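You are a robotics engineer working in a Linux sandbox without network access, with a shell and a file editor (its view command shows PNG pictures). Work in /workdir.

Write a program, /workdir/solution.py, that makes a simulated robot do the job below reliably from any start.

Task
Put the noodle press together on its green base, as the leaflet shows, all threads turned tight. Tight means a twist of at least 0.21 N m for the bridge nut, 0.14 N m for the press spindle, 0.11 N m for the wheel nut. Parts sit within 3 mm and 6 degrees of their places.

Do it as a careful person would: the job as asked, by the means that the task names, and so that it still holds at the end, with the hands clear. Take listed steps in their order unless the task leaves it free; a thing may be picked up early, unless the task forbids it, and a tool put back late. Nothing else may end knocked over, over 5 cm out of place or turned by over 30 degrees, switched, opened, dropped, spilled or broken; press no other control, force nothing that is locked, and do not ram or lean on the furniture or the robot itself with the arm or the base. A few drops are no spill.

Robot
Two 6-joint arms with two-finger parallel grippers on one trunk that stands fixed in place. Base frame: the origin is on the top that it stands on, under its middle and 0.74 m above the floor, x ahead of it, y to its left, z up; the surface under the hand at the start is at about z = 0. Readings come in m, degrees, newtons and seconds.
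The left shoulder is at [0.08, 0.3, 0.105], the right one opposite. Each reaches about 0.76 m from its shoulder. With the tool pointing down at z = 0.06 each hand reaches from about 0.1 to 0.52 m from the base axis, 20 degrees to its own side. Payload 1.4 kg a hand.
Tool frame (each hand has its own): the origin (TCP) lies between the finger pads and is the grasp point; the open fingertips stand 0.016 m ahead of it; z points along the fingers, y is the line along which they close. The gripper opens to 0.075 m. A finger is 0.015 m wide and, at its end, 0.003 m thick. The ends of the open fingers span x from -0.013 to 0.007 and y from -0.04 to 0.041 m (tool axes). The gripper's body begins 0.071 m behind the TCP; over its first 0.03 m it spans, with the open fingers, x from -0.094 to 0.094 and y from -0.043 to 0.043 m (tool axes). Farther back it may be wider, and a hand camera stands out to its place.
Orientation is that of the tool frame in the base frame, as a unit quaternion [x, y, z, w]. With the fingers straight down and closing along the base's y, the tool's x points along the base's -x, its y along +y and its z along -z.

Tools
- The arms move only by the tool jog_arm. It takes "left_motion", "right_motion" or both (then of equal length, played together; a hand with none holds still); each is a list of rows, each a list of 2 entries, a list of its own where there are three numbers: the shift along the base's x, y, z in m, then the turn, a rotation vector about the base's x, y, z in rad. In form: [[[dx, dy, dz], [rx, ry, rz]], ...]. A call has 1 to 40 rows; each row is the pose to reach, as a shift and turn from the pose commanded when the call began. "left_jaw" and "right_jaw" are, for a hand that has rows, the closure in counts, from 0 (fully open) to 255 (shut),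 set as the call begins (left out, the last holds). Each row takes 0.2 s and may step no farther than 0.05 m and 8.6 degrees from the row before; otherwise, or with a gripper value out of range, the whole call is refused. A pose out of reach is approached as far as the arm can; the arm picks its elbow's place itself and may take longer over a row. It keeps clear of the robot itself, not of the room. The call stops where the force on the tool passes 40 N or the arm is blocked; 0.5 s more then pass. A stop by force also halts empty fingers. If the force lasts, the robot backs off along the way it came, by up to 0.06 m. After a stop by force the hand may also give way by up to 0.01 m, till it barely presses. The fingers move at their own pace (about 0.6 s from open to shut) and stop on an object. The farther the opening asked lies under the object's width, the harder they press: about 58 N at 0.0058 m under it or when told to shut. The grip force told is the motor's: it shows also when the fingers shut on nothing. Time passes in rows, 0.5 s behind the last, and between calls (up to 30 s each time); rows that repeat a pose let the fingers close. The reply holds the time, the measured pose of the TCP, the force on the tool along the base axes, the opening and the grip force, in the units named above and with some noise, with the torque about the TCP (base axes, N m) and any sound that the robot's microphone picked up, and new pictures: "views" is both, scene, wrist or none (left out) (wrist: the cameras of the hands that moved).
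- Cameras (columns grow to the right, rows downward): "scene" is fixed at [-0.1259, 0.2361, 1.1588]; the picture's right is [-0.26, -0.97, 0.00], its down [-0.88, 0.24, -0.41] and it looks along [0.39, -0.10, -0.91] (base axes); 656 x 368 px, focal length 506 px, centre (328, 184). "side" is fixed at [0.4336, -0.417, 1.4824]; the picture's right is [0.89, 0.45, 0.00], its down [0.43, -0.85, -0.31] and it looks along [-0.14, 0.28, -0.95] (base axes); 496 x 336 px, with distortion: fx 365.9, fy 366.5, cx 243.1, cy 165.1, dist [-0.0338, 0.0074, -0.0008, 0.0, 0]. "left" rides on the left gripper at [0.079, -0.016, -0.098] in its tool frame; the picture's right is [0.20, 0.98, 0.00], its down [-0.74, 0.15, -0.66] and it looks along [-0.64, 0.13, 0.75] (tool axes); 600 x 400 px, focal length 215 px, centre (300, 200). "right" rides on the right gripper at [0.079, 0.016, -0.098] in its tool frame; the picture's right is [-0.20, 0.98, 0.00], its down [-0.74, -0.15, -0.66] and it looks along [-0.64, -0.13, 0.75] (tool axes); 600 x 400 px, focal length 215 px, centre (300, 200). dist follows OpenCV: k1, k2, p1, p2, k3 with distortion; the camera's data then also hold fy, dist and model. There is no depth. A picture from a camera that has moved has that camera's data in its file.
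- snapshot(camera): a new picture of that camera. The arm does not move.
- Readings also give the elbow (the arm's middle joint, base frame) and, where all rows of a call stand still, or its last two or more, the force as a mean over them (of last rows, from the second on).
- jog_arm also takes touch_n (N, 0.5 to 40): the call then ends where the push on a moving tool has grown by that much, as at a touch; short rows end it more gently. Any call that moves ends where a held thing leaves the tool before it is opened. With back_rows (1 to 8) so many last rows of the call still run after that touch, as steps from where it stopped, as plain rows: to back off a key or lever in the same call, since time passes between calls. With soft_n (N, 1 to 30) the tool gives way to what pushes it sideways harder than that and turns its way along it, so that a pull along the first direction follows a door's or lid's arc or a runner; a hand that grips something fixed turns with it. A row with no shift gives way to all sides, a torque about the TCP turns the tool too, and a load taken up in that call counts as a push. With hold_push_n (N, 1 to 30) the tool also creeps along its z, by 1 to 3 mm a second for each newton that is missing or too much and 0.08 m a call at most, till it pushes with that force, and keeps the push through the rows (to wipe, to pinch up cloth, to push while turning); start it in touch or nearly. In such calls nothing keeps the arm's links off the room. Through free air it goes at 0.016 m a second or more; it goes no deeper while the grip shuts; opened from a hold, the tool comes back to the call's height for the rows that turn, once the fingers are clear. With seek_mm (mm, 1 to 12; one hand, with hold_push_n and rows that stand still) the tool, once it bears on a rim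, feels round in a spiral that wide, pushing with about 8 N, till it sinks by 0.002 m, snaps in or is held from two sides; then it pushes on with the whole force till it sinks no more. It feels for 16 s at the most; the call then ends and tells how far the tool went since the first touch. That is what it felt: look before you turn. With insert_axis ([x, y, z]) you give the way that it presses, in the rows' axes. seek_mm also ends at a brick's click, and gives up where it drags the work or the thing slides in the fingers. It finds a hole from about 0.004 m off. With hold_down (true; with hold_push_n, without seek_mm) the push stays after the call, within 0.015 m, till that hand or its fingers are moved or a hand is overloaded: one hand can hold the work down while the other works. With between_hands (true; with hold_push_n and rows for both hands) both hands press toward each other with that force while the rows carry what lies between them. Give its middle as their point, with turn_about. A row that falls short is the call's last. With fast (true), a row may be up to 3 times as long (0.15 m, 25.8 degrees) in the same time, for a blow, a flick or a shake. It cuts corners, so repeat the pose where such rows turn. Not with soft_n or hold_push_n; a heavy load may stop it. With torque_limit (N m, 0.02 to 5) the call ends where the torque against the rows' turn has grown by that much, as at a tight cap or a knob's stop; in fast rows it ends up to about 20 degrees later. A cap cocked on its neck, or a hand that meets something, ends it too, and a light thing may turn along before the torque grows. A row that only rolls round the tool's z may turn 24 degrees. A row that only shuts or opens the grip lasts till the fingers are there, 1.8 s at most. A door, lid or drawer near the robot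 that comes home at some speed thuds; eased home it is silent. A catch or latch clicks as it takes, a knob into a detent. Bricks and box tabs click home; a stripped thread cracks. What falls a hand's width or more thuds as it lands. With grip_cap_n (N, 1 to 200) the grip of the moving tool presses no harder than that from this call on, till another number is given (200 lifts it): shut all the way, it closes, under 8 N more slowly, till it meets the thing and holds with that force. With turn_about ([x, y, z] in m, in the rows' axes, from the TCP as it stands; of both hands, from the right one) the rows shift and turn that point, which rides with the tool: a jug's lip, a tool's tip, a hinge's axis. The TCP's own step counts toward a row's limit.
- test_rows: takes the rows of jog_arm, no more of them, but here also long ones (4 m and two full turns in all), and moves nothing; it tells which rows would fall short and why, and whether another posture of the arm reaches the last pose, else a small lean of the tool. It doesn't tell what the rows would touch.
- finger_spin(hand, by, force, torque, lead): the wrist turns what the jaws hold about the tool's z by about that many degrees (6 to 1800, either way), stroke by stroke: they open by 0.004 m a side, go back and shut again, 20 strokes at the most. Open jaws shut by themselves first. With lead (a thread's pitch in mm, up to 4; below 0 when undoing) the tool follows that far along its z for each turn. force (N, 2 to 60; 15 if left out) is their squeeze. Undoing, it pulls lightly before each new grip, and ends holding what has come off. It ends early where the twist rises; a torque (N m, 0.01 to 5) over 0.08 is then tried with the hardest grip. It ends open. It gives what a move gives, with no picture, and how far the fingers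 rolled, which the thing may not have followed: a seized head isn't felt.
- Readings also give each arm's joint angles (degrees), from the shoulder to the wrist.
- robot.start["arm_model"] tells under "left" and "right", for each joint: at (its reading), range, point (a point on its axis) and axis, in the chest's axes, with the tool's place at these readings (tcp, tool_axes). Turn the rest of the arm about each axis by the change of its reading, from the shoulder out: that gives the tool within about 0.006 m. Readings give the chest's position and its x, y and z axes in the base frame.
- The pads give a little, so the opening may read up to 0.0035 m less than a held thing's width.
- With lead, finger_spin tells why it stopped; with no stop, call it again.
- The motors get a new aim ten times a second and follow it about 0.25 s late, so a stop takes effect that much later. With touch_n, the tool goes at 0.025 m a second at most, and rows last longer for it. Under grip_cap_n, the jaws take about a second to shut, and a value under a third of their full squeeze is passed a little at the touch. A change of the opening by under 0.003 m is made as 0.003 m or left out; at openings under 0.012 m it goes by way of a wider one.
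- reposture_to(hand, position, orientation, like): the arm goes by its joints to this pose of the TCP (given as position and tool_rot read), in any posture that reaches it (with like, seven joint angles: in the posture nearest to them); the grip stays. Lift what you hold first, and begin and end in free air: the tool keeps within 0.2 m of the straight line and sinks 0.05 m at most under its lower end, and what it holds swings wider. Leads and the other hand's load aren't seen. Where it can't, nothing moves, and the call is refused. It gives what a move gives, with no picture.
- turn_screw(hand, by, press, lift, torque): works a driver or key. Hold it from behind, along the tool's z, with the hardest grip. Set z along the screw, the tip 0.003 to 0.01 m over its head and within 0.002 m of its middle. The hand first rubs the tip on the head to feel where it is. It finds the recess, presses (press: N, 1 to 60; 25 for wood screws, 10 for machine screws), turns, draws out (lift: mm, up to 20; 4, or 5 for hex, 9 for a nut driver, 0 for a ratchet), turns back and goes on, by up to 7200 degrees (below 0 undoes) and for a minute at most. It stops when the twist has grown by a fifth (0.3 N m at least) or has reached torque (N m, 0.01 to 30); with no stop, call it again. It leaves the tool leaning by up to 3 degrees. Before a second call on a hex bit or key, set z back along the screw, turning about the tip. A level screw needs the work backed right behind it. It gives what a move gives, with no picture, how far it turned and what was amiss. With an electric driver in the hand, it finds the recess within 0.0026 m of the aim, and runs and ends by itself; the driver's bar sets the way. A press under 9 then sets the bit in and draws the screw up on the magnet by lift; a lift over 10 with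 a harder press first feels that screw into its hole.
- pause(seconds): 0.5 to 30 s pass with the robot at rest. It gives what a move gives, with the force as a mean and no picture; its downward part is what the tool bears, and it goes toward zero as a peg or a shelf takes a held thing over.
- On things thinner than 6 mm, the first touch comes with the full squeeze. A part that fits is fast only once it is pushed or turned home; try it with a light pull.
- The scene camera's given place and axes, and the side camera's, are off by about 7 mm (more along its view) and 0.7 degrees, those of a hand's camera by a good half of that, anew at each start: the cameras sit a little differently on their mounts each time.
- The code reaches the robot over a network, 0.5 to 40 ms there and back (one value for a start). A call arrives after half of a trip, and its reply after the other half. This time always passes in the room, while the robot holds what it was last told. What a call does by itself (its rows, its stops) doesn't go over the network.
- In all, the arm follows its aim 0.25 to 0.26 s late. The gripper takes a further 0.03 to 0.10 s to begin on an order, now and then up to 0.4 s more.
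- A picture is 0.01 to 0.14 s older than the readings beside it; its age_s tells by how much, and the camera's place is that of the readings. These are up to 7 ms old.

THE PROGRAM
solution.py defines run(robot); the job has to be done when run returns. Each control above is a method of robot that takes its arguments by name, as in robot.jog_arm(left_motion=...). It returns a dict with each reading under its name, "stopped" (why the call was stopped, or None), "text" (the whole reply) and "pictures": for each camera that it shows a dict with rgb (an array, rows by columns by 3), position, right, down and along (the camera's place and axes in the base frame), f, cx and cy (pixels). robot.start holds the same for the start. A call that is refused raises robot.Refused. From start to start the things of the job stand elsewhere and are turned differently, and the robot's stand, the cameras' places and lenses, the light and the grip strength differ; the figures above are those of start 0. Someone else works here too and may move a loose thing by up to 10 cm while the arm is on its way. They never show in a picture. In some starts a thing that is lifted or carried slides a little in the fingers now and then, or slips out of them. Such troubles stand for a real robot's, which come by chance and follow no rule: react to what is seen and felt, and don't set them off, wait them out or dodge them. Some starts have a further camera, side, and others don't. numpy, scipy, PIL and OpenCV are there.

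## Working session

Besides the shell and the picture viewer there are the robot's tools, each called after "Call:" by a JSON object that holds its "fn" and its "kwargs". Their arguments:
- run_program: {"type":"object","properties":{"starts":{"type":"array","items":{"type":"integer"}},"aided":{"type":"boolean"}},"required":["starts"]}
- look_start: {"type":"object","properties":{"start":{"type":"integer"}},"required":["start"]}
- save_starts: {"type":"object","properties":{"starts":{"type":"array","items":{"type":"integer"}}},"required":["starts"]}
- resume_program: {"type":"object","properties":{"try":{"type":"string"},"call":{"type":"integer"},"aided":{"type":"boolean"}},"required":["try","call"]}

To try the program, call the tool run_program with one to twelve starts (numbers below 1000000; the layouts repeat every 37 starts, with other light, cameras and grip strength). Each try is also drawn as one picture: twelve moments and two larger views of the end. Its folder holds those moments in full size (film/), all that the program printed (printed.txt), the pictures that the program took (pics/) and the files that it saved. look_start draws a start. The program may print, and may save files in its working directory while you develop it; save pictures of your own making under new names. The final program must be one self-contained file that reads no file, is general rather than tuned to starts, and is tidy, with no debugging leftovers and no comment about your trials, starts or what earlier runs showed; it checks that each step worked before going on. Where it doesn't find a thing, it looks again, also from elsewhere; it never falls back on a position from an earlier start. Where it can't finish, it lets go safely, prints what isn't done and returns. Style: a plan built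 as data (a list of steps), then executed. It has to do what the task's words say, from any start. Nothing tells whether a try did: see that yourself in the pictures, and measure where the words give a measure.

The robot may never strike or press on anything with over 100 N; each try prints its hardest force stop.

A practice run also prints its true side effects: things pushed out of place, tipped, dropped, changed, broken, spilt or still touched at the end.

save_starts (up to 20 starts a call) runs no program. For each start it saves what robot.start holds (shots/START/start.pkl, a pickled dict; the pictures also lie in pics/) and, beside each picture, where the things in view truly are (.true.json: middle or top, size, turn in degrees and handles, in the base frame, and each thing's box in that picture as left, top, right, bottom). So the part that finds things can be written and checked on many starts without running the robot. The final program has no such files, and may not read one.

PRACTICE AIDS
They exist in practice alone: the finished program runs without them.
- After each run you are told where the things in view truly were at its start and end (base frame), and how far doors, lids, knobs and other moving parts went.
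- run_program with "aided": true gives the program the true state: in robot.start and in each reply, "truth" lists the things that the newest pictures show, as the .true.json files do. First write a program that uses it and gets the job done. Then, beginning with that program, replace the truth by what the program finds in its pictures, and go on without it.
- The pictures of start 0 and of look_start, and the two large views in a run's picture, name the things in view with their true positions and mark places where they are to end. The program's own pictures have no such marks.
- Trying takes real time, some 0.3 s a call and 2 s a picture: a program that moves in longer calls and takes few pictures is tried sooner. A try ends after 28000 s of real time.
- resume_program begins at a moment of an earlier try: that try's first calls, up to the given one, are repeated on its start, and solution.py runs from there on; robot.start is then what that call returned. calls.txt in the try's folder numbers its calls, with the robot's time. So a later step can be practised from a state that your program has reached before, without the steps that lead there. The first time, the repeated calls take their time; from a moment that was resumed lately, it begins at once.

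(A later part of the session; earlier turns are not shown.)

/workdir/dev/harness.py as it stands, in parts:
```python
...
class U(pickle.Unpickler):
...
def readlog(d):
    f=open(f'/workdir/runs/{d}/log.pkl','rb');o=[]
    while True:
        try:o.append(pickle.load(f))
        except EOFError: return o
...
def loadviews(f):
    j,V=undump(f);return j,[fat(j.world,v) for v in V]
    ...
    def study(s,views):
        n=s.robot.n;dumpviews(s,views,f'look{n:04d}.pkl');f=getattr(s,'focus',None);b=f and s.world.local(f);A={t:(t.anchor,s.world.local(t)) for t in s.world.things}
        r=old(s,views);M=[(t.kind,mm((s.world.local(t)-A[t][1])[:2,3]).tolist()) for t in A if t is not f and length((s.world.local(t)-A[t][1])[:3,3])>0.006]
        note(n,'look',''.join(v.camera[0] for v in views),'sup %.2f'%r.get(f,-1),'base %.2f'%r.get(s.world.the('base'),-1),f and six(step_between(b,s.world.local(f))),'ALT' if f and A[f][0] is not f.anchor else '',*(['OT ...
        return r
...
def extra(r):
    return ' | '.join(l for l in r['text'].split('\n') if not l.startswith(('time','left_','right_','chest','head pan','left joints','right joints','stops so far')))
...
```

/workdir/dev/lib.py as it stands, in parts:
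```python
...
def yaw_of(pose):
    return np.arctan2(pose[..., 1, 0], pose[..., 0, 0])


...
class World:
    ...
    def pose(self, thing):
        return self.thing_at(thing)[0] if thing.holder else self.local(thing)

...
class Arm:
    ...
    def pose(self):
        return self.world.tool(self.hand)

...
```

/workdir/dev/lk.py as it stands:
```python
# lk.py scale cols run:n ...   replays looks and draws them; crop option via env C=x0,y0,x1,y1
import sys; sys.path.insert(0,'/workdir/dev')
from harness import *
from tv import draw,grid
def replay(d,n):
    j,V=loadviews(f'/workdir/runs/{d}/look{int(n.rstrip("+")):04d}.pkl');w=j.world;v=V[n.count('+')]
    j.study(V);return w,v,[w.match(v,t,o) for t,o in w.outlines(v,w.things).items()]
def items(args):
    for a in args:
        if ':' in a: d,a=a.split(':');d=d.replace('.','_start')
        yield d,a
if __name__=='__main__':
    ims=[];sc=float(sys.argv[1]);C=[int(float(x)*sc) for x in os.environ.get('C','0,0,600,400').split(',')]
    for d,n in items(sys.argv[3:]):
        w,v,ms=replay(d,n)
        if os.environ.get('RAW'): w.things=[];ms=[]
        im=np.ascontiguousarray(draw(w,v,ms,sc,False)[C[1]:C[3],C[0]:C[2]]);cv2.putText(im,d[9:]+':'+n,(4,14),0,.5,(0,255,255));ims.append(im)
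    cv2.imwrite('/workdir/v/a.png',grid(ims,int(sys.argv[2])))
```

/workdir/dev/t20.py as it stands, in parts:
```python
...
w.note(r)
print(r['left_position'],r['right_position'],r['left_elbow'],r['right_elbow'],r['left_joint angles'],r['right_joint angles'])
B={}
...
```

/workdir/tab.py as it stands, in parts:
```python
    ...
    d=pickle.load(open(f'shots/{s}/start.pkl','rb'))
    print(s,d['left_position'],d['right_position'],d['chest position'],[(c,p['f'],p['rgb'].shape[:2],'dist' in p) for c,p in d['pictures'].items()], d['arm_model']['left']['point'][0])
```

```bash
cd /workdir; cat src/50_motion.py
```

```text
# ---------------------------------------------------------------- free space and ways through it

class Trouble(Exception):
    """Something did not go as planned."""


class BadGrip(Trouble):
    """The thing has to be held differently."""


class NoWay(Trouble):
    """An arm is hemmed in."""


AMPLE = 0.04
RANDOM = np.random.default_rng(0)


@lru_cache(None)
def body_balls(kind):
    """Points all through a thing, as balls without size."""
    points = []
    for piece in SHAPES[kind]:
        if piece.half:
            section = list(product(*(np.linspace(-half, half, int(half / 0.008) + 2) for half in piece.half)))
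        else:
            section = [radius * np.array([np.cos(angle), np.sin(angle)]) for radius in np.arange(piece.radius, 0, -0.018)
                       for angle in np.linspace(0, 2 * np.pi, int(radius / 0.003) + 5, endpoint=False)]
        heights = np.linspace(piece.low, piece.high, int((piece.high - piece.low) / 0.02) + 2)
        points += [(*spot, height, 0) for spot in section for height in heights]
    return np.array(points)


def gaps_between(balls, others):
    """Distances between the surfaces of each ball and each other ball."""
    first, second = balls[..., :3], np.swapaxes(others[..., :3], -1, -2)
    square = (first**2).sum(-1, keepdims=True) - 2 * first @ second + (second**2).sum(-2, keepdims=True)
    return np.sqrt(np.maximum(square, 0)) - balls[..., 3:] - others[..., None, :, 3]


class Space:
    """The room that one arm has, with its jaws at some opening and perhaps a load (kind, pose in the tool)."""

    def __init__(self, world, hand, opening, load=None, without=(), other_q=None):
        self.hand, self.error, other = hand, world.belief["arm", hand], OTHER[hand]
        self.carried = hand_balls(hand, opening)
        self.fingers = slice(len(self.carried) - 2 * len(FINGER_BALLS), len(self.carried))
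        if load:
            self.carried = np.vstack([self.carried, place_balls(load[1], body_balls(load[0]))])
        things = [(thing.kind, world.pose(thing)) for thing in world.things if thing.holder != hand and thing not in without]
        self.obstacles = [(SHAPES[kind], inverse(pose)) for kind, pose in things]
        self.bounds = np.float32([place_balls(pose, np.r_[bounding_ball(kind)][None])[0] for kind, pose in things])
        links = true_links(other, world.stances[other].q if other_q is None else other_q, world.belief["arm", other])
        moving = np.concatenate([arm_balls(links), place_balls(links[-1], HAND_HULL)], -2).reshape(-1, 4)
        self.robot = np.float32(np.vstack([MAST_BALLS, foot_balls(hand), foot_balls(other), moving]))

    def joints(self, poses):
        return true_joints(self.hand, poses, self.error)

    def room(self, q):
        """For rows of joint angles, the least distance to anything (AMPLE at most)."""
        if len(q) > 400:
            return np.concatenate([self.room(q[i:i + 400]) for i in range(0, len(q), 400)])
        links = true_links(self.hand, q, self.error)
        arm, carried = np.float32(arm_balls(links)), np.float32(place_balls(links[-1], self.carried))
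        balls = np.concatenate([carried, arm[:, 3:]], 1).reshape(-1, 4)
        gaps = np.minimum(balls[:, 2] - balls[:, 3], gaps_between(balls, self.robot).min(-1))
        for (pieces, into), near in zip(self.obstacles, gaps_between(self.bounds, balls) < AMPLE):
            if near.any():
                local = carry(into, balls[near, :3])
                gaps[near] = np.min([gaps[near]] + [piece_distance(piece, local) - balls[near, 3] for piece in pieces], 0)
        gaps = gaps.reshape(len(q), len(self.carried) + arm.shape[1] - 3) - 3 * MM
        gaps[:, self.fingers] += 7 * MM
        own = gaps_between(carried[:, ::2], arm[:, :11]).min((1, 2))
        wrist_out = carry(inverse(links[0]), links[4][:, None, :3, 3])[:, 0, 0] - 0.05
        return np.min([gaps.min(1), own, wrist_out], 0).clip(None, AMPLE)

    def ease(self, poses):
        """For tool poses: 1 where they are comfortable, 0 or less where they can't be taken."""
        q = self.joints(poses.reshape(-1, 4, 4))
        ease = np.minimum((joint_leeway(q) - 2.5 * DEG) / (6 * DEG), ramp(q[:, 2], 27 * DEG, 50 * DEG))
        ease[ease > 0] = np.minimum(ease[ease > 0], (self.room(q[ease > 0]) - 2 * MM) / (4 * MM))
        return ease.reshape(poses.shape[:-2])

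    def way(self, start, goal):
        """Postures between which the arm can move straight in its joints."""
        ends = np.array([start, goal])
        rooms = self.room(ends)
        for margin, tries in ((0.025, 120), (0.014, 400), (0.007, 1200)):

            def reach(first, last):
                q = np.linspace(first, last, int(joint_travel(last - first) / margin) + 2)
                wanted = np.minimum(margin, (rooms - 1.5 * MM + 0.15 * joint_travel(q[:, None] - ends)).min(1))
                for i in range(0, len(q), 16):
                    blocked = np.flatnonzero(self.room(q[i:i + 16]) < wanted[i:i + 16])
                    if len(blocked):
                        return q[max(i + blocked[0] - 2, 0)]
                return last

            way = connect(start, goal, reach, tries)
            if way:
                return shorten(way, reach)
        raise NoWay("there is no free way for the arm")


def joint_travel(change):
    """About how far any point of the arm moves for a change of its joints."""
    return length(change * [0.5, 0.5, 0.45, 0.27, 0.2, 0.14])


def connect(start, goal, reach, tries):
    """Grows a tree of postures from either end till they meet."""
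    if reach(start, goal) is goal:
        return [start, goal]
    trees = [[start]], [[goal]]

    def grow(tree, target):
        branch = tree[joint_travel(np.array([branch[-1] for branch in tree]) - target).argmin()]
        end = reach(branch[-1], target)
        if joint_travel(end - branch[-1]) > 0:
            tree.append(branch + [end])
        return end

    for attempt in range(tries):
        own, other = trees[attempt % 2], trees[1 - attempt % 2]
        upward = np.array([0, -0.5, -0.3, 0, 0, 0]) + RANDOM.normal(size=6) * [0.4, 0.3, 0.3, 0.4, 0.4, 0.6]
        target = own[RANDOM.integers(len(own))][-1] + RANDOM.uniform(0.1, 1) * upward
        end = grow(own, np.clip(target, JOINT_LOW + 4 * DEG, JOINT_HIGH - 4 * DEG))
        if own[-1][-1] is end and grow(other, end) is end:
            return trees[0][-1] + trees[1][-1][-2::-1]
    return None


def shorten(way, reach):
    for _ in range(2 if len(way) > 2 else 0):
        rest = [q for first, last in zip(way, way[1:]) for q in np.linspace(first, last, 4)[1:]]
        way = way[:1]
        while rest:
            farthest = next((i for i in range(len(rest) - 1, 0, -1) if reach(way[-1], rest[i]) is rest[i]), 0)
            way, rest = way + [rest[farthest]], rest[farthest + 1:]
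    return way


# ---------------------------------------------------------------- moving an arm

def paced(hand, q, speed):
    """Rows along a finely given path that start and end gently."""
    poses = tool_pose(hand, q)
    steps = step_between(poses[:-1], poses[1:])
    rows = np.max([length(steps[:, :3]) / 0.045, length(steps[:, 3:]) / (8 * DEG),
                   np.abs(np.diff(q, axis=0)).max(1) / (12 * DEG)], 0) / speed
    done = np.r_[0, np.cumsum(rows + 1e-9)]
    shares = np.r_[0.3, 0.7, np.ones(int(done[-1])), 0.6, 0.25] if done[-1] > 0.4 else np.ones(1)
    return np.array([np.interp(np.cumsum(shares) / shares.sum() * done[-1], done, joint) for joint in q.T]).T


class Arm:
    """Moves one arm in true coordinates.  Its aim is the posture it would have if nothing held it back."""

    def __init__(self, robot, world, hand):
        self.robot, self.world, self.hand = robot, world, hand
        self.aim, self.reply, self.held, self.hold = self.q, robot.start, None, None

    @property
    def q(self):
        return self.world.stances[self.hand].q

    @property
    def opening(self):
        return self.world.stances[self.hand].opening

    @property
    def pose(self):
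        return self.world.tool(self.hand)

    @property
    def aimed_pose(self):
        return self.world.arm_at(self.hand, self.aim + self.world.belief[self.world.stances[self.hand]])[0]

    def joints(self, poses):
        belief = self.world.belief
        return true_joints(self.hand, poses, belief["arm", self.hand]) - belief[self.world.stances[self.hand]]

    def space(self, without=()):
        load = self.held and (self.held.kind, self.world.local(self.held))
        return Space(self.world, self.hand, self.opening, load, without)

    def strain(self, q, push):
        """How far beyond each posture the soft joints must aim for the tool to push down with that force."""
        return -push * tool_slopes(self.hand, q)[:, 2] / JOINT_STIFFNESS

    def follow(self, q, pressing=False, push=0.0, opening=None, **options):
        """Runs through postures, one a row; tells whether it came to their end."""
        if opening is not None:
            options[self.hand + "_jaw"] = int(np.clip(round(255 * (1 - opening / FULL_OPENING)), 0, 255))
        q = q + self.strain(q, push) if push else q
        while len(q):
            rows = step_between(tool_pose(self.hand, self.aim), tool_pose(self.hand, q[:40]))
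            count = np.r_[length(rows[:, 3:]) > 140 * DEG, True].argmax()
            options[self.hand + "_motion"] = rows[:count].reshape(-1, 2, 3).tolist()
            self.reply = self.robot.jog_arm(**options)
            self.world.note(self.reply)
            whole = not self.reply["stopped"] and "out of reach" not in self.reply["text"]
            self.aim, q = q[count - 1] if whole and (pressing or count < len(q)) else self.q, q[count:]
            self.check_hold(self.reply)
            if not whole:
                return False
        return True

    def check_hold(self, reply):
        if self.held and (self.opening < 0.25 * self.hold.width or "left the tool" in reply["text"]):
            self.world.lose(self.held)
            self.held, self.aim = None, self.q
            raise Trouble("it slipped out of the fingers")

    def glide(self, pose, speed=0.6, **options):
        """Moves the tool in a straight line."""
        start = self.aimed_pose
        q = self.joints(nudged(start, np.linspace(0, 1, 30)[:, None] * step_between(start, pose)))
        return self.follow(paced(self.hand, q, speed), **options)

    def nudge(self, step):
        """Shifts and turns the aim of a tool that may be touching something."""
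        return self.glide(nudged(self.aimed_pose, step), 0.35, pressing=True)

    def ease_off(self):
        """Takes back a push of unknown size and direction."""
        start, slopes = self.pose[2, 3], tool_slopes(self.hand, self.q)
        for _ in range(8):
            force = self.read("force") * [1, 1, self.pose[2, 3] < start + 0.002]
            force = np.r_[force[:2] * (length(force[:2]) > 3), force[2] * (force[2] > 2)]
            if not force.any():
                return
            give = 0.28 * slopes / JOINT_STIFFNESS @ slopes.T @ force
            self.glide(shift(*unit(give) * np.clip(length(give), 0.0025, 0.007)) @ self.pose)

    def travel(self, goal, **options):
        """Moves to a posture round whatever is in the way."""
        way = self.space().way(self.aim, goal)
        rows = [paced(self.hand, np.linspace(first, last, 40), 0.8 if self.held else 1.0) for first, last in zip(way, way[1:])]
        if not self.follow(np.vstack(rows), **options):
            raise Trouble("the arm was stopped on its way")

    def settle(self, pose, within=0.7 * MM, tries=4):
        """Makes up for the joints' friction till the tool is at the pose or lands on something; tells how far off it stays."""
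        for _ in range(tries):
            miss = step_between(self.pose, pose)
            arrived = length(miss[:3] * [1, 1, 0.6]) < within and length(miss[3:]) < max(0.7 * DEG, 5 * within)
            if arrived or (miss[2] < -0.005 and self.read("force")[2] > 8):
                break
            self.glide(pose)
        return length((self.pose - pose)[:3, 3])

    def stay(self, rows=1, **options):
        return self.follow(np.tile(self.aim, (rows, 1)), **{"pressing": True, **options})

    def relax(self, push=0.0):
        """Takes the aim back to where the arm is, but for a downward push."""
        self.follow(paced(self.hand, np.linspace(self.aim, self.q, 8), 0.9), push=push, pressing=True)

    def grasp(self):
        """Shuts the jaws; tells whether they meet what the hold expects."""
        self.stay(opening=0, grip_cap_n=200)
        return max(self.hold.width - 0.005, 0.3 * self.hold.width) < self.opening < self.hold.width + 0.003

    def attach(self, thing, spin):
        """From now on the grasped thing rides with the tool; its frame is spun so that it matches the hold."""
        thing.anchor = thing.anchor @ spin
        self.world.hand_over(thing, self.hand, spread_of(0.1, 0.1))
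        self.world.loosen(thing, spread_of([0.4, 3, 0.4], [2, 0.7, 2]), np.zeros(3))
        self.world.pinch(thing, self.hold.pinched)
        self.held = thing

    def release(self):
        """Stops pressing, then opens the jaws."""
        self.relax()
        if self.held:
            self.world.hand_over(self.held, None, spread_of(1, 1))
        self.held = None
        self.stay(opening=self.hold.opening, pressing=False)

    def read(self, name):
        return np.array(self.reply[f"{self.hand}_{name}"])
```

```bash
cd /workdir; sed -n '1074,1095p' runs/053_start145/calls.txt | cut -c1-300; cat dev/harness.py | head -150
```

```text
1074 2360.6 s test_rows
1075 2360.6 s test_rows
1076 2360.7 s test_rows
1077 2361.6 s jog_arm
1078 2365.9 s jog_arm
1079 2366.7 s jog_arm
1080 2367.9 s jog_arm
1081 2368.6 s jog_arm
1082 2369.4 s jog_arm
1083 2370.3 s jog_arm
1084 2371.1 s jog_arm
1085 2371.8 s jog_arm
1086 2372.5 s jog_arm
1087 2373.2 s jog_arm
1088 2374.0 s jog_arm
1089 2375.5 s jog_arm
1090 2376.2 s jog_arm
1091 2377.3 s test_rows
1092 2377.3 s test_rows
1093 2377.3 s test_rows
1094 2378.1 s jog_arm
1095 2380.2 s jog_arm
import pickle, sys, os, time, io, traceback
import lib
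from lib import *
np.set_printoptions(suppress=True,linewidth=200)
Job.wanted=None;Job.views=[]
class Rec:
    def __init__(s,robot,n=0): s.robot=robot;s.n=n;s.log=[];s.start=robot.start;s.Refused=robot.Refused;s.truth=robot.start.get('truth');s.last=robot.start
    def __getattr__(s,name):
        if name.startswith('__'): raise AttributeError(name)
        def call(**k):
            t=time.time();r=getattr(s.robot,name)(**k);s.n+=1;r['wall']=(t,time.time()-t)
            if r.get('pictures') and 'truth' in r: s.truth=r['truth']
            if 'time' in r: s.last=r
            if name=='jog_arm' and extra(r) and not r['pictures']: note(s.n,'!!',extra(r)[:200])
            with open('log.pkl','ab') as f: pickle.dump((s.n,name,k,{a:b for a,b in r.items() if a!='pictures'}),f)
            return r
        return call
class P(pickle.Pickler):
    def persistent_id(s,o): return 'robot' if isinstance(o,Rec) or (isinstance(o,type) and o.__name__=='Refused') else None
class U(pickle.Unpickler):
    robot=None
    def persistent_load(s,i): return s.robot
def dump(o,f):
    with open(f,'wb') as g: P(g).dump(o)
def undump(f,robot=None):
    u=U(open(f,'rb'));u.robot=robot;return u.load()
def readlog(d):
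    f=open(f'/workdir/runs/{d}/log.pkl','rb');o=[]
    while True:
        try:o.append(pickle.load(f))
        except EOFError: return o
def note(*a):
    with open('notes.txt','a') as f: print(*a,file=f)
def mm(v): return (np.asarray(v)*1000).round(1)
def six(s): return np.r_[s[:3]*1000,s[3:]/DEG].round(1)
def slim(v):
    import copy
    u=copy.copy(v);u.white=np.float32(v.raw.reshape(-1,3).max(0)/v.rgb.reshape(-1,3).max(0));u.rgb=u.open=None;return u
def fat(w,v):
    v.develop(v.white);v.mask_gripper(w.mount(v.camera) if v.camera in SIDE else None);return v
def dumpviews(s,views,name):
    k=s.world.kept,getattr(s,'views',[]);s.world.kept=s.views=[];dump((s,[slim(v) for v in views]),name);s.world.kept,s.views=k
def loadviews(f):
    j,V=undump(f);return j,[fat(j.world,v) for v in V]
def wrap_method(cls,name,after=None,before=None):
    old=getattr(cls,name)
    def new(s,*a,**k):
        if before: before(s,*a)
        r=old(s,*a,**k)
        if after: after(s,r,*a)
        return r
    setattr(cls,name,new)
def say(b,tag):
    arm=b.arm;r=arm.reply;h=arm.hand
    note(arm.robot.n,tag,mm(b.offset),round(b.swung/DEG),r[h+'_force'],r[h+'_torque'][2],mm(r[h+'_gripper_width']),r[h+'_finger_force'])
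def tilt(hold): return round(np.degrees(np.arccos(-hold.pose[2,2]))*-np.sign(hold.pose[2,0]+1e-9))
def trace():
    lib.print=lambda *a:note('TROUBLE',*a)
    old=Job.study
    def study(s,views):
        n=s.robot.n;dumpviews(s,views,f'look{n:04d}.pkl');f=getattr(s,'focus',None);b=f and s.world.local(f);A={t:(t.anchor,s.world.local(t)) for t in s.world.things}
        r=old(s,views);M=[(t.kind,mm((s.world.local(t)-A[t][1])[:2,3]).tolist()) for t in A if t is not f and length((s.world.local(t)-A[t][1])[:3,3])>0.006]
        note(n,'look',''.join(v.camera[0] for v in views),'sup %.2f'%r.get(f,-1),'base %.2f'%r.get(s.world.the('base'),-1),f and six(step_between(b,s.world.local(f))),'ALT' if f and A[f][0] is not f.anchor else '',*(['OTHERS',M] if M else []))
        return r
    Job.study=study
    om=lib.map_table
    def mt(w,V):
        j=Job.__new__(Job);j.world=w;dumpviews(j,V,'survey.pkl');return om(w,V)
    lib.map_table=mt
    wrap_method(Job,'survey',lambda s,r:(note('lost',[t.kind for t in s.world.things if t.lost]),save(s,'survey')))
    wrap_method(Job,'do',lambda s,r,step:(note('PLACED',step.kind,mm(middle_of(step.kind,s.world.pose(s.wanted))-middle_of(step.kind,s.place_of(step))),[t for t in tr(s,step.kind) if t[2][0]>0.01]),save(s,'done %d'%PLAN.index(step))),lambda s,step:note('STEP',PLAN.index(step),step.kind))
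    for m in ('take','fit','screw'): wrap_method(Job,m,None,lambda s,step,thing,*a:setattr(s,'focus',thing))
    wrap_method(Job,'screw',None,lambda s,*a:save(s,'screw'))
    wrap_method(Job,'find',lambda s,r,t:note(s.robot.n,'FOUND',middle_of(t.kind,s.world.pose(t)).round(3),s.world.pose(t)[:3,2].round(2),tr(s,t.kind)),lambda s,t:(note(s.robot.n,'FIND'),save(s,'find')))
    wrap_method(Job,'pick',lambda s,r,t,x:save(s,'picked %.1f'%mm(s.arms[x.hand].opening)),lambda s,t,x:note(s.robot.n,'choose',x.hand,tilt(x.hold),'' if x.goal is None else x.goal[:2,3].round(2)))
    wrap_method(Berth,'insert',lambda b,r,*a:say(b,'inserted'))
    off=lambda b,p:mm(middle_of(b.thing.kind,b.world.pose(b.thing))-middle_of(b.thing.kind,p))
    wrap_method(Berth,'centre',lambda b,r,p:note(b.arm.robot.n,'centred',b.was,off(b,p),b.arm.read('force')),lambda b,p:setattr(b,'was',off(b,p)))
    wrap_method(Berth,'key',lambda b,r:say(b,'keyed'))
    wrap_method(Berth,'start_thread',lambda b,r:say(b,'pulled'))
    wrap_method(Berth,'tighten',lambda b,r,*a:say(b,'TIGHT 0'),lambda b,*a:note('stroke',b.arm.hand,tilt(b.arm.hold),round(b.stroke/DEG)))
    wrap_method(Berth,'swing',lambda b,r,a,e,*x:a==0 and -e<b.stroke and note(b.arm.robot.n,'twist %.2f'%b.arm.read('torque')[2],b.arm.read('finger_force')))
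    wrap_method(Berth,'feel',lambda b,r:say(b,'FELT %s'%mm(b.heights)),lambda b:say(b,'FEEL %s'%mm(b.heights)))
    wrap_method(Berth,'withdraw',lambda b,r:say(b,'WITHDRAWN %s'%r))
    wrap_method(Job,'tow',None,lambda s,t,x:note(s.robot.n,'TOW',x.hand,s.world.pose(t)[:2,3].round(3),x.goal[:2,3].round(3)))
    wrap_method(Job,'find_on_base',lambda s,r,st,t:note(s.robot.n,'ON BASE',not t.lost,t.fitted,s.world.pose(t)[:3,3].round(3),tr(s,t.kind)))
    omv=lib.mark_vote
    def mv(*a): r=omv(*a);note('vote %.1f'%r);return r
    lib.mark_vote=mv
    ob=lib.follow_base
    def fb(w,*a): r=ob(w,*a);note('BASE SOUGHT',mm(r),w.pose(w.the('base'))[:2,3].round(3));return r
    lib.follow_base=fb
def save(job,tag):
    k=job.views;job.views=[];dump(job,f'state{job.robot.n:04d}.pkl');job.views=k;note(job.robot.n,'STATE',tag,'t=%.0f'%job.robot.last['time'])
def resume(robot,d,n):
    r=Rec(robot,n);job=undump(f'/workdir/runs/{d}/state{n:04d}.pkl',r);job.mishaps=Trouble,robot.Refused,ValueError;trace();return job
def tr(job,kind):
    return [(t['centre'],t['tilt'],t['foot_top_z'],t['yaw']) for t in (job.robot.truth or []) if t['name']==kind]
def extra(r):
    return ' | '.join(l for l in r['text'].split('\n') if not l.startswith(('time','left_','right_','chest','head pan','left joints','right joints','stops so far')))
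def guarded(f):
    def run(robot):
        try: f(robot)
        except Exception: note(traceback.format_exc()[-900:])
    return run
```

```bash
cd /workdir/dev; export OMP_NUM_THREADS=1; cat > t145.py <<'E'
from harness import *
L=readlog('053_start145')
for n,name,k,r in L:
    if 1073<=n<=1094:
        if name=='test_rows': print(n,name,list(k),np.array(list(k.values())[0])[-1].round(3).tolist(),r['text'][:400].replace('\n',' | '))
        else: print(n,name,[a for a in k if 'motion' in a],r.get('right_position'),r.get('right_joint angles'),extra(r)[:200])
E
python t145.py; sed -n '/^OTHER\|^SIDE\|^FINGER\|^PALM\|^CAMERA_BALLS\|^HAND_HULL\|^MAST/p' ../src/*.py; grep -n "def foot_balls" -A12 ../src/*.py; grep -n "def arm_balls" -A14 ../src/*.py; grep -n "def arm_root" -A4 ../src/*.py
```

```text
1073 jog_arm ['left_motion'] [0.3485, -0.0083, 0.2971] [51.9, 15.8, 0.0, 51.9, 75.2, 113.9, 30.9] 
1074 test_rows ['right_motion'] [[-0.22, -0.368, -0.282], [0.488, 0.663, -1.758]] right hand would fall short: row 40 (row 40: the arm would meet the robot's body; short by 0.004 m and 1.0 degrees; no clear posture reaches the last pose from here; it does with the tool turned by [1.0, 15.0, -1.0] degrees about the base axes)
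1075 test_rows ['right_motion'] [[-0.22, -0.368, -0.282], [0.562, 0.629, -1.921]] right hand would fall short: row 40 (row 40: the arm would meet the robot's body; short by 0.003 m and 1.0 degrees; no clear posture reaches the last pose from here; it does with the tool turned by [3.0, 15.0, -1.0] degrees about the base axes)
1076 test_rows ['right_motion'] [[-0.217, -0.363, -0.285], [-0.44, 1.028, 0.219]] every row is in reach
1077 jog_arm ['right_motion'] [0.3489, -0.0086, 0.2972] [51.8, 15.8, 0.0, 51.9, 75.2, 113.9, 30.9] 
1078 jog_arm ['right_motion'] [0.136, -0.3712, 0.0681] [-7.3, -16.2, 0.0, 138.4, 74.3, 103.2, -32.6] 
1079 jog_arm ['right_motion'] [0.1361, -0.3712, 0.0681] [-7.3, -16.3, 0.0, 138.4, 74.3, 103.2, -32.6] 
1080 jog_arm ['right_motion'] [0.132, -0.371, 0.056] [-7.3, -16.3, 0.0, 141.4, 71.3, 103.2, -32.6] right hand out of reach, approached as far as the arm can: row 3 (row 3: the arm would meet the robot's body; short by 0.013 m and 0.0 degrees)
1081 jog_arm ['right_motion'] [0.132, -0.371, 0.056] [-7.3, -16.3, 0.0, 141.4, 71.3, 103.2, -32.6] 
1082 jog_arm ['right_motion'] [0.132, -0.371, 0.056] [-7.3, -16.3, 0.0, 141.4, 71.3, 103.2, -32.6] right hand out of reach, approached as far as the arm can: row 1 (row 1: the arm would meet the robot's body; short by 0.005 m and 0.0 degrees)
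1083 jog_arm ['right_motion'] [0.1324, -0.3706, 0.0541] [-7.3, -16.1, 0.0, 141.7, 70.7, 103.2, -32.6] right hand out of reach, approached as far as the arm can: row 2 (row 2: the arm would meet the robot's body; short by 0.013 m and 0.0 degrees)
1084 jog_arm ['right_motion'] [0.1323, -0.3706, 0.0541] [-7.3, -16.1, 0.0, 141.7, 70.7, 103.2, -32.6] right hand out of reach, approached as far as the arm can: row 1 (row 1: the arm would meet the robot's body; short by 0.005 m and 0.0 degrees)
1085 jog_arm ['right_motion'] [0.1323, -0.3706, 0.0541] [-7.3, -16.1, 0.0, 141.7, 70.7, 103.2, -32.6] right hand out of reach, approached as far as the arm can: row 1 (row 1: the arm would meet the robot's body; short by 0.004 m and 0.0 degrees)
1086 jog_arm ['right_motion'] [0.1323, -0.3706, 0.0541] [-7.3, -16.1, 0.0, 141.7, 70.7, 103.2, -32.6] right hand out of reach, approached as far as the arm can: row 1 (row 1: the arm would meet the robot's body; short by 0.005 m and 0.0 degrees)
1087 jog_arm ['right_motion'] [0.1323, -0.3706, 0.0541] [-7.3, -16.1, 0.0, 141.7, 70.7, 103.2, -32.6] 
1088 jog_arm ['right_motion'] [0.1323, -0.3706, 0.0541] [-7.3, -16.1, 0.0, 141.7, 70.7, 103.2, -32.6] 
1089 jog_arm ['right_motion'] [0.1325, -0.371, 0.1021] [-7.5, -19.0, 0.0, 132.4, 83.3, 103.1, -32.9] 
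1090 jog_arm ['right_motion'] [0.1323, -0.3712, 0.1021] [-7.6, -19.0, 0.0, 132.4, 83.3, 103.1, -32.9] 
1091 test_rows ['right_motion'] [[-0.005, -0.004, -0.087], [-0.245, -0.419, -2.057]] right hand would fall short: row 10, 11, 12, 13, 14, 15, 16, 17, 18, 19, 20, 21, 22, 23, 24, 25, 26, 27, 28, 29, 30, 31, 32, 33, 34, 35, 36, 37, 38, 39, 40 (row 10: the arm would meet the robot's body; short by 0.003 m and 4.0 degrees; no clear posture reaches the last pose from here; it does with the tool turned by [1.0, 30.0, -1.0] degrees about the base axes)
1092 test_rows ['right_motion'] [[-0.006, -0.004, -0.087], [-0.287, -0.417, -2.228]] right hand would fall short: row 9, 10, 11, 12, 13, 14, 15, 16, 17, 18, 19, 20, 21, 22, 23, 24, 25, 26, 27, 28, 29, 30, 31, 32, 33, 34, 35, 36, 37, 38, 39, 40 (row 9: the arm would meet the robot's body; short by 0.004 m and 4.0 degrees; no clear posture reaches the last pose from here; it does with the tool turned by [7.0, 29.0, -1.0] degrees about the base axes)
1093 test_rows ['right_motion'] [[-0.003, 0.0, -0.09], [0.003, -0.003, -0.0]] every row is in reach
1094 jog_arm ['right_motion'] [0.1324, -0.3712, 0.1021] [-7.6, -19.0, 0.0, 132.4, 83.3, 103.1, -32.9] 
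SIDE = {"left": 1.0, "right": -1.0}
OTHER = {"left": "right", "right": "left"}
FINGER = np.array([(8.3, 23.3, -70), (8.3, 23.3, -53), (8, 1.6, 13.5), (7, 0, 13.5), (-6, -1, 10), (-70, 0, -66),
PALM_BALLS = np.vstack([ball_row((-44, 0, -135), (-44, 0, -108), 36, 2), ball_row((-85, -32, -62), (-85, 32, -62), 10, 4)]
CAMERA_BALLS = np.vstack([ball_row((-10, -6, -125), (70, -16, -108), 8, 8), [[0.084, -0.017, -0.104, 0.017]]])
FINGER_BALLS = np.vstack([ball_row((4, 2, 11), (4, 3, -16), (4, 4.5), 5), ball_row((-5, 2, 9), (-21, 3, -14), (4, 5), 5),
HAND_HULL = np.array([(-40, 0, -100, 75), (-15, 0, -35, 65), (70, 0, -105, 45)]) * MM
MAST_BALLS = np.vstack([ball_row((0, 0, 15), (0, 0, 70), (55, 45), 2), ball_row((0, 0, 120), (-40, 0, 600), (45, 110), 7)])
../src/20_shapes.py:220:def foot_balls(hand):
../src/20_shapes.py-221-    x, y, _ = arm_root(hand) / MM
../src/20_shapes.py-222-    return ball_row((x, y, 20), (x + 15, y, 105), 52, 3)
../src/20_shapes.py-223-
../src/20_shapes.py-224-
../src/20_shapes.py:216:def arm_balls(links):
../src/20_shapes.py-217-    return np.concatenate([place_balls(links[i], balls) for i, balls in LINK_BALLS.items()], -2)
../src/20_shapes.py-218-
../src/20_shapes.py-219-
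../src/20_shapes.py-220-def foot_balls(hand):
../src/20_shapes.py-221-    x, y, _ = arm_root(hand) / MM
../src/20_shapes.py-222-    return ball_row((x, y, 20), (x + 15, y, 105), 52, 3)
../src/20_shapes.py-223-
../src/20_shapes.py-224-
../src/10_geom.py:91:def arm_root(hand):
../src/10_geom.py-92-    return np.array([0.06, 0.3 * SIDE[hand], 0.105])
../src/10_geom.py-93-
../src/10_geom.py-94-
../src/10_geom.py-95-def link_poses(hand, q):
```

```bash
cd /workdir/dev; export OMP_NUM_THREADS=1; python lk.py 1 2 053.142:424 053.142:432 053.142:444 053.142:454
```

```text
(no output)
```

```bash
cd /workdir/dev; export OMP_NUM_THREADS=1; head -8 ../runs/053_start145/notes.txt | cut -c1-200; grep -n "OTHERS\|TROUBLE\|drop" ../runs/053_start145/notes.txt | head -30 | cut -c1-220; cat > t145.py <<'E'
from harness import *
L=readlog('053_start145')
last=None
for n,name,k,r in L:
    for t in r.get('truth') or []:
        if t['name']=='wheel nut':
            c=np.round(t['centre'],3).tolist()
            if c!=last: print(n,c,t['tilt']); last=c
E
python t145.py
```

```text
lost []
37 STATE survey t=72
STEP 0 drip pan
37 choose right 0 
40 look r sup 0.82 base 0.79 [ 0.3  0.2 -0.  -0.   0.   0.5] 
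42 look r sup 0.77 base 0.73 [0.1 0.3 0.  0.  0.  0.6] 
46 look r sup 0.97 base 0.81 [-2.7  0.3 -1.7 -2.3 -0.   1.4] 
46 STATE picked 2.7 t=117
188:TROUBLE bridge nut: test drop
231:TROUBLE bridge nut: test drop
248:TROUBLE bridge nut: test drop
272:TROUBLE bridge nut: test drop
355:TROUBLE hand wheel: it isn't where it was
391:TROUBLE wheel nut: the fingers didn't get it
402:TROUBLE wheel nut: the fingers didn't get it
413:TROUBLE wheel nut: the fingers didn't get it
424:TROUBLE wheel nut: the fingers didn't get it
435:TROUBLE wheel nut: the fingers didn't get it
446:TROUBLE wheel nut: the fingers didn't get it
457:TROUBLE wheel nut: the fingers didn't get it
468:TROUBLE wheel nut: the fingers didn't get it
479:TROUBLE wheel nut: the fingers didn't get it
490:TROUBLE wheel nut: the fingers didn't get it
501:TROUBLE wheel nut: the fingers didn't get it
512:TROUBLE wheel nut: the fingers didn't get it
523:TROUBLE wheel nut: the fingers didn't get it
534:TROUBLE wheel nut: the fingers didn't get it
545:TROUBLE wheel nut: the fingers didn't get it
556:TROUBLE wheel nut: the fingers didn't get it
557:TROUBLE Stopped: the wheel nut could not be fitted.  Not done: wheel nut.
5 [0.13, -0.371, 0.008] 0
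```

View /workdir/v/a.png

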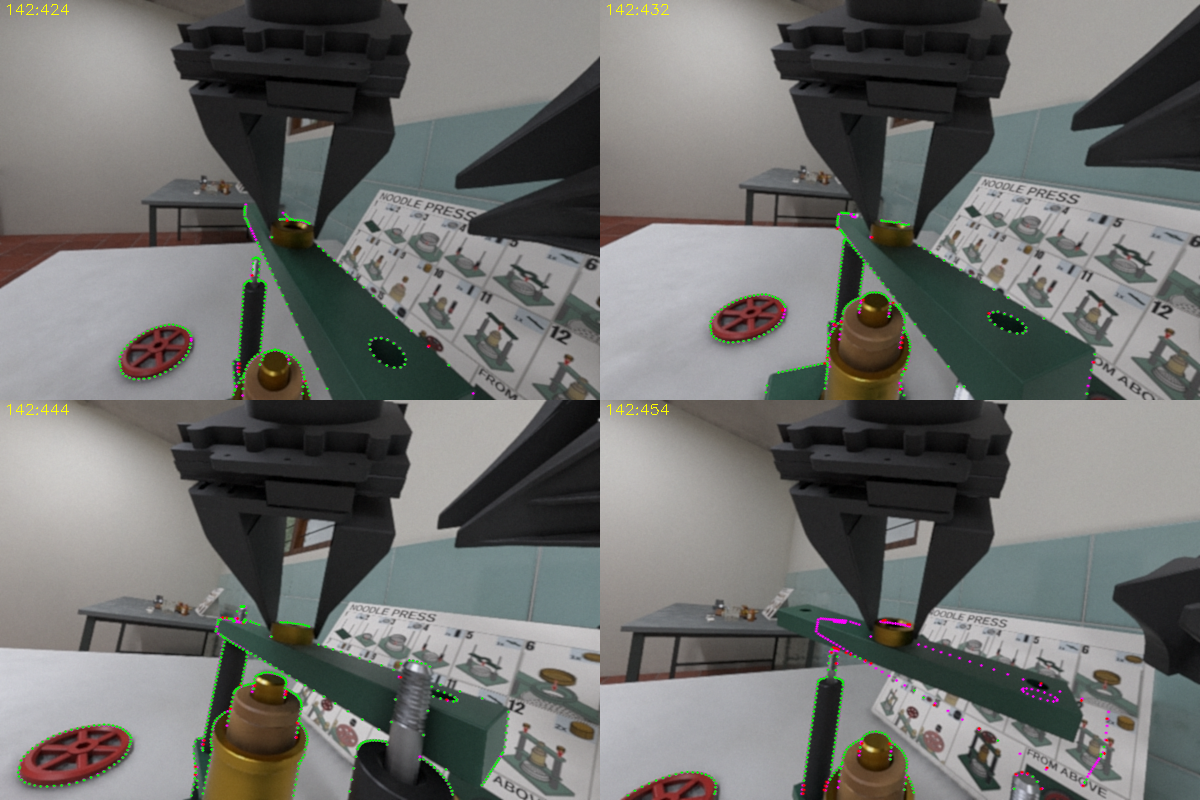

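```bash
cd /workdir/dev; export OMP_NUM_THREADS=1; cat lk.py; cat > t142.py <<'E'
from harness import *
L=readlog('053_start142')
for n,name,k,r in L:
    if 405<=n<=476:
        t=[(t['centre'],t['tilt'],t['yaw']) for t in r.get('truth') or [] if t['name']=='press bridge']
        b=[(t['centre'],t['yaw']) for t in r.get('truth') or [] if 'base' in t['name']]
        print(n,name,[a[0] for a in k if 'motion' in a],r.get('left_position'),r.get('left_force'),t,b if n==426 else '')
E
python t142.py | sed -n '10,48p'
```

```text
# lk.py scale cols run:n ...   replays looks and draws them; crop option via env C=x0,y0,x1,y1
import sys; sys.path.insert(0,'/workdir/dev')
from harness import *
from tv import draw,grid
def replay(d,n):
    j,V=loadviews(f'/workdir/runs/{d}/look{int(n.rstrip("+")):04d}.pkl');w=j.world;v=V[n.count('+')]
    j.study(V);return w,v,[w.match(v,t,o) for t,o in w.outlines(v,w.things).items()]
def items(args):
    for a in args:
        if ':' in a: d,a=a.split(':');d=d.replace('.','_start')
        yield d,a
if __name__=='__main__':
    ims=[];sc=float(sys.argv[1]);C=[int(float(x)*sc) for x in os.environ.get('C','0,0,600,400').split(',')]
    for d,n in items(sys.argv[3:]):
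        w,v,ms=replay(d,n)
        if os.environ.get('RAW'): w.things=[];ms=[]
        im=np.ascontiguousarray(draw(w,v,ms,sc,False)[C[1]:C[3],C[0]:C[2]]);cv2.putText(im,d[9:]+':'+n,(4,14),0,.5,(0,255,255));ims.append(im)
    cv2.imwrite('/workdir/v/a.png',grid(ims,int(sys.argv[2])))
414 jog_arm ['l'] [0.6337, 0.2677, 0.0327] [0.7, 0.3, 0.3] [([0.639, 0.268, 0.012], 0, 15.0)] 
415 jog_arm ['l'] [0.6337, 0.2681, 0.0331] [0.3, 0.2, -1.3] [([0.639, 0.268, 0.012], 0, 15.0)] 
416 jog_arm ['l'] [0.6362, 0.2679, 0.0373] [-1.1, -0.6, -0.1] [([0.639, 0.268, 0.012], 0, 15.0)] 
417 jog_arm ['l'] [0.6363, 0.2682, 0.0377] [1.9, 0.0, 0.2] [([0.639, 0.268, 0.012], 0, 15.0)] 
418 jog_arm ['l'] [0.6295, 0.2684, 0.0725] [0.7, -0.1, -3.4] [([0.631, 0.269, 0.046], 2, 16.0)] 
419 jog_arm ['l'] [0.6296, 0.2686, 0.0723] [-0.8, -0.7, -2.1] [([0.631, 0.269, 0.046], 2, 16.0)] 
420 jog_arm ['l'] [0.4349, 0.1278, 0.3031] [1.8, -1.4, 1.2] [([0.441, 0.13, 0.279], 4, 43.0)] 
421 jog_arm ['l'] [0.4324, 0.1306, 0.2828] [-1.2, 1.9, -3.8] [([0.437, 0.134, 0.259], 2, 45.0)] 
422 jog_arm ['r'] [0.4324, 0.1307, 0.2829] [0.9, -0.7, -1.0] [([0.437, 0.134, 0.259], 2, 45.0)] 
423 jog_arm ['r'] [0.4324, 0.1304, 0.2828] [-0.4, 0.5, -3.1] [([0.437, 0.134, 0.259], 2, 45.0)] 
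424 jog_arm ['l', 'r'] [0.4324, 0.1304, 0.2828] [-1.4, 0.3, -2.9] [([0.437, 0.134, 0.259], 2, 45.0)] 
425 jog_arm ['l'] [0.4281, 0.1318, 0.2536] [3.6, -3.2, 0.4] [([0.431, 0.134, 0.228], 1, 45.0)] 
426 jog_arm ['l', 'r'] [0.4279, 0.132, 0.2528] [1.0, -0.9, -0.5] [([0.431, 0.134, 0.228], 1, 45.0)] []
427 jog_arm ['l'] [0.4268, 0.1325, 0.2513] [0.8, -0.4, -1.5] [([0.43, 0.134, 0.226], 0, 45.0)] 
428 jog_arm ['l'] [0.4277, 0.1335, 0.2508] [-0.9, -0.3, -3.5] [([0.43, 0.135, 0.226], 1, 45.0)] 
429 jog_arm ['l'] [0.4276, 0.1324, 0.251] [-0.1, 0.3, -1.5] [([0.431, 0.135, 0.226], 1, 46.0)] 
430 jog_arm ['l'] [0.4305, 0.1307, 0.2475] [0.4, -0.2, 1.2] [([0.434, 0.133, 0.223], 1, 47.0)] 
431 jog_arm ['l'] [0.4317, 0.1297, 0.2391] [0.8, 0.5, -0.9] [([0.435, 0.132, 0.215], 6, 49.0)] 
432 jog_arm ['l', 'r'] [0.4318, 0.1301, 0.2391] [0.9, -0.5, 0.4] [([0.435, 0.132, 0.215], 6, 49.0)] 
433 jog_arm ['l'] [0.4343, 0.1278, 0.2361] [1.1, 1.2, -2.6] [([0.438, 0.131, 0.212], 9, 50.0)] 
434 jog_arm ['l', 'r'] [0.4343, 0.1278, 0.236] [0.5, 1.6, -2.7] [([0.438, 0.131, 0.212], 9, 50.0)] 
435 jog_arm ['l'] [0.4359, 0.1276, 0.2339] [-0.9, 1.7, -5.9] [([0.439, 0.129, 0.209], 7, 52.0)] 
436 jog_arm ['l', 'r'] [0.4355, 0.1271, 0.2342] [0.8, -0.1, -3.0] [([0.439, 0.129, 0.209], 7, 52.0)] 
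437 jog_arm ['l'] [0.4341, 0.1279, 0.2288] [1.8, -3.1, 1.5] [([0.439, 0.129, 0.204], 6, 51.0)] 
438 jog_arm ['l'] [0.4338, 0.1282, 0.2266] [2.8, -4.3, 0.9] [([0.439, 0.129, 0.202], 5, 51.0)] 
439 jog_arm ['l'] [0.4338, 0.1281, 0.2256] [2.3, -3.8, 3.6] [([0.439, 0.129, 0.202], 4, 51.0)] 
440 jog_arm ['l', 'r'] [0.4338, 0.128, 0.2256] [3.4, -4.5, 1.9] [([0.439, 0.129, 0.202], 4, 51.0)] 
441 jog_arm ['l'] [0.4319, 0.1275, 0.2241] [2.8, -2.5, -1.1] [([0.439, 0.129, 0.2], 3, 52.0)] 
442 jog_arm ['l'] [0.4311, 0.1284, 0.2214] [3.5, -4.8, 3.6] [([0.439, 0.129, 0.198], 3, 52.0)] 
443 jog_arm ['l', 'r'] [0.4311, 0.1285, 0.2214] [3.4, -3.3, 1.8] [([0.439, 0.129, 0.198], 3, 52.0)] 
444 jog_arm ['l', 'r'] [0.4311, 0.1285, 0.2214] [4.4, -3.9, 2.7] [([0.439, 0.129, 0.197], 3, 52.0)] 
445 jog_arm ['l'] [0.4298, 0.1293, 0.2229] [7.1, -5.3, -3.3] [([0.439, 0.129, 0.199], 2, 52.0)] 
446 jog_arm ['l'] [0.427, 0.1294, 0.2343] [9.1, -6.2, -5.4] [([0.438, 0.129, 0.21], 10, 52.0)] 
447 jog_arm ['l'] [0.4076, 0.1511, 0.237] [2.6, -1.0, -4.3] [([0.419, 0.154, 0.212], 10, 71.0)] 
448 jog_arm ['l'] [0.4084, 0.1482, 0.2479] [-1.8, 1.9, -4.2] [([0.421, 0.152, 0.223], 11, 71.0)] 
449 jog_arm ['l'] [0.4215, 0.1369, 0.2612] [3.6, -2.6, 0.5] [([0.435, 0.14, 0.236], 12, 72.0)] 
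450 jog_arm ['r'] [0.4218, 0.1365, 0.261] [1.2, -1.1, -1.5] [([0.435, 0.139, 0.236], 12, 72.0)] 
451 jog_arm ['r'] [0.4218, 0.1366, 0.261] [-0.5, -0.5, -1.6] [([0.435, 0.139, 0.236], 12, 72.0)] 
452 jog_arm ['l'] [0.4247, 0.1333, 0.2627] [1.4, -0.4, -2.4] [([0.437, 0.134, 0.238], 12, 71.0)] 
```

```bash
cd /workdir/dev; export OMP_NUM_THREADS=1; cat > t142.py <<'E'
from harness import *
L=readlog('053_start142')
for n,name,k,r in L:
    if n in(426,432,474):
        print(n,[(t['name'],t['centre'],t['tilt'],t['yaw']) for t in r.get('truth') or [] if t['centre'][2]>0.1 or 'stand' in t['name'] or 'base' in t['name'] or 'yoke' in t['name']])
    if 426<=n<=431: print(n, k['left_motion'][-1], r['left_position'], r['left_joint angles'], r['left_torque'])
for n in (426,432):
    j,V=loadviews(f'/workdir/runs/053_start142/look{n:04d}.pkl');w=j.world
    j.study(V)
    for t in w.things:
        if t.kind in('base','press bridge','tall pillar'):
            p=w.pose(t);print(n,t.kind,p[:3,3].round(4),np.degrees(yaw_of(p)).round(1),p[:3,2].round(3))
E
python t142.py; python lk.py 1 2 053.142:426 053.142:426+ 053.142:432 053.142:432+
```

```text
426 [('barrel yoke', [0.432, 0.135, 0.081], 0, -135.0), ('dough barrel', [0.432, 0.134, 0.116], 0, 86.0), ('wooden plunger', [0.432, 0.134, 0.126], 0, -10.0), ('thrust pad', [0.432, 0.135, 0.167], 0, 35.0), ('press bridge', [0.431, 0.134, 0.228], 1, 45.0), ('tall pillar', [0.49, 0.192, 0.133], 0, -72.0), ('tall pillar', [0.374, 0.076, 0.133], 0, -103.0)]
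426 [[0, 0, 0], [0, 0, 0]] [0.4279, 0.132, 0.2528] [32.1, 15.3, 0.0, 61.6, 73.2, 117.3, 37.0] [0.03, -0.02, 0.02]
427 [[0.00034996015804866776, 0.0008029060508810693, -0.002146675652799801], [-0.017332040185332267, -0.005259931849445982, 0.0024497599391643996]] [0.4268, 0.1325, 0.2513] [31.9, 14.1, 0.0, 63.8, 71.7, 116.9, 37.1] [0.07, 0.02, -0.02]
428 [[0.0015652598325006095, -8.019950965865164e-05, -0.000858571973701372], [-0.0039259102761996815, 0.0008110854344154524, 0.0012682984396006512]] [0.4277, 0.1335, 0.2508] [31.4, 14.1, 0.0, 63.8, 71.6, 116.2, 37.2] [0.04, 0.02, 0.0]
429 [[0.0006614292224748075, -0.0011030201328057765, -0.0003494977199489657], [0.006299502031137367, -0.00367545763441179, -0.0015739051159811427]] [0.4276, 0.1324, 0.251] [31.7, 14.2, 0.0, 63.8, 71.5, 116.5, 37.4] [0.01, 0.03, -0.03]
430 [[0.0004267903146581986, 3.885617502036309e-05, -0.012059477481764808], [0.0031961524062126675, 0.000363886693204888, -0.0018536280001095178]] [0.4305, 0.1307, 0.2475] [31.7, 12.7, 0.0, 67.2, 67.9, 116.7, 37.2] [-0.01, 0.08, -0.04]
431 [[-0.0022146951131724046, 0.001308018346282025, -0.00869729071606129], [0.009869590019072465, 0.015774915616792173, -0.000808658808220869]] [0.4317, 0.1297, 0.2391] [31.8, 12.2, 0.0, 69.9, 65.6, 116.7, 37.0] [0.0, 0.05, -0.07]
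432 [('barrel yoke', [0.432, 0.135, 0.081], 0, -135.0), ('dough barrel', [0.432, 0.134, 0.116], 0, 86.0), ('wooden plunger', [0.432, 0.134, 0.126], 0, -10.0), ('thrust pad', [0.432, 0.135, 0.167], 0, 35.0), ('press bridge', [0.435, 0.132, 0.215], 6, 49.0), ('tall pillar', [0.49, 0.192, 0.133], 0, -72.0), ('tall pillar', [0.374, 0.076, 0.133], 0, -103.0)]
474 [('barrel yoke', [0.431, 0.135, 0.081], 0, -135.0), ('dough barrel', [0.431, 0.135, 0.116], 0, 87.0), ('wooden plunger', [0.432, 0.134, 0.126], 0, -11.0), ('thrust pad', [0.431, 0.134, 0.167], 0, 39.0), ('tall pillar', [0.49, 0.193, 0.133], 0, -75.0), ('tall pillar', [0.374, 0.076, 0.133], 0, -103.0)]
426 base [0.4316 0.1364 0.0001] 45.3 [ 0.002 -0.002  1.   ]
426 press bridge [0.4313 0.1359 0.2167] 45.2 [ 0.006 -0.017  1.   ]
426 tall pillar [0.3738 0.0783 0.0834] -34.2 [ 0.005 -0.004  1.   ]
426 tall pillar [0.4903 0.1941 0.0834] -17.9 [0.005 0.002 1.   ]
432 base [0.4318 0.1363 0.0001] 45.2 [ 0.001 -0.001  1.   ]
432 press bridge [0.4345 0.133  0.2034] 48.5 [0.098 0.051 0.994]
432 tall pillar [0.3739 0.0779 0.0834] -34.2 [ 0.005 -0.003  1.   ]
432 tall pillar [0.4901 0.1939 0.0834] -17.9 [0.005 0.002 1.   ]
```

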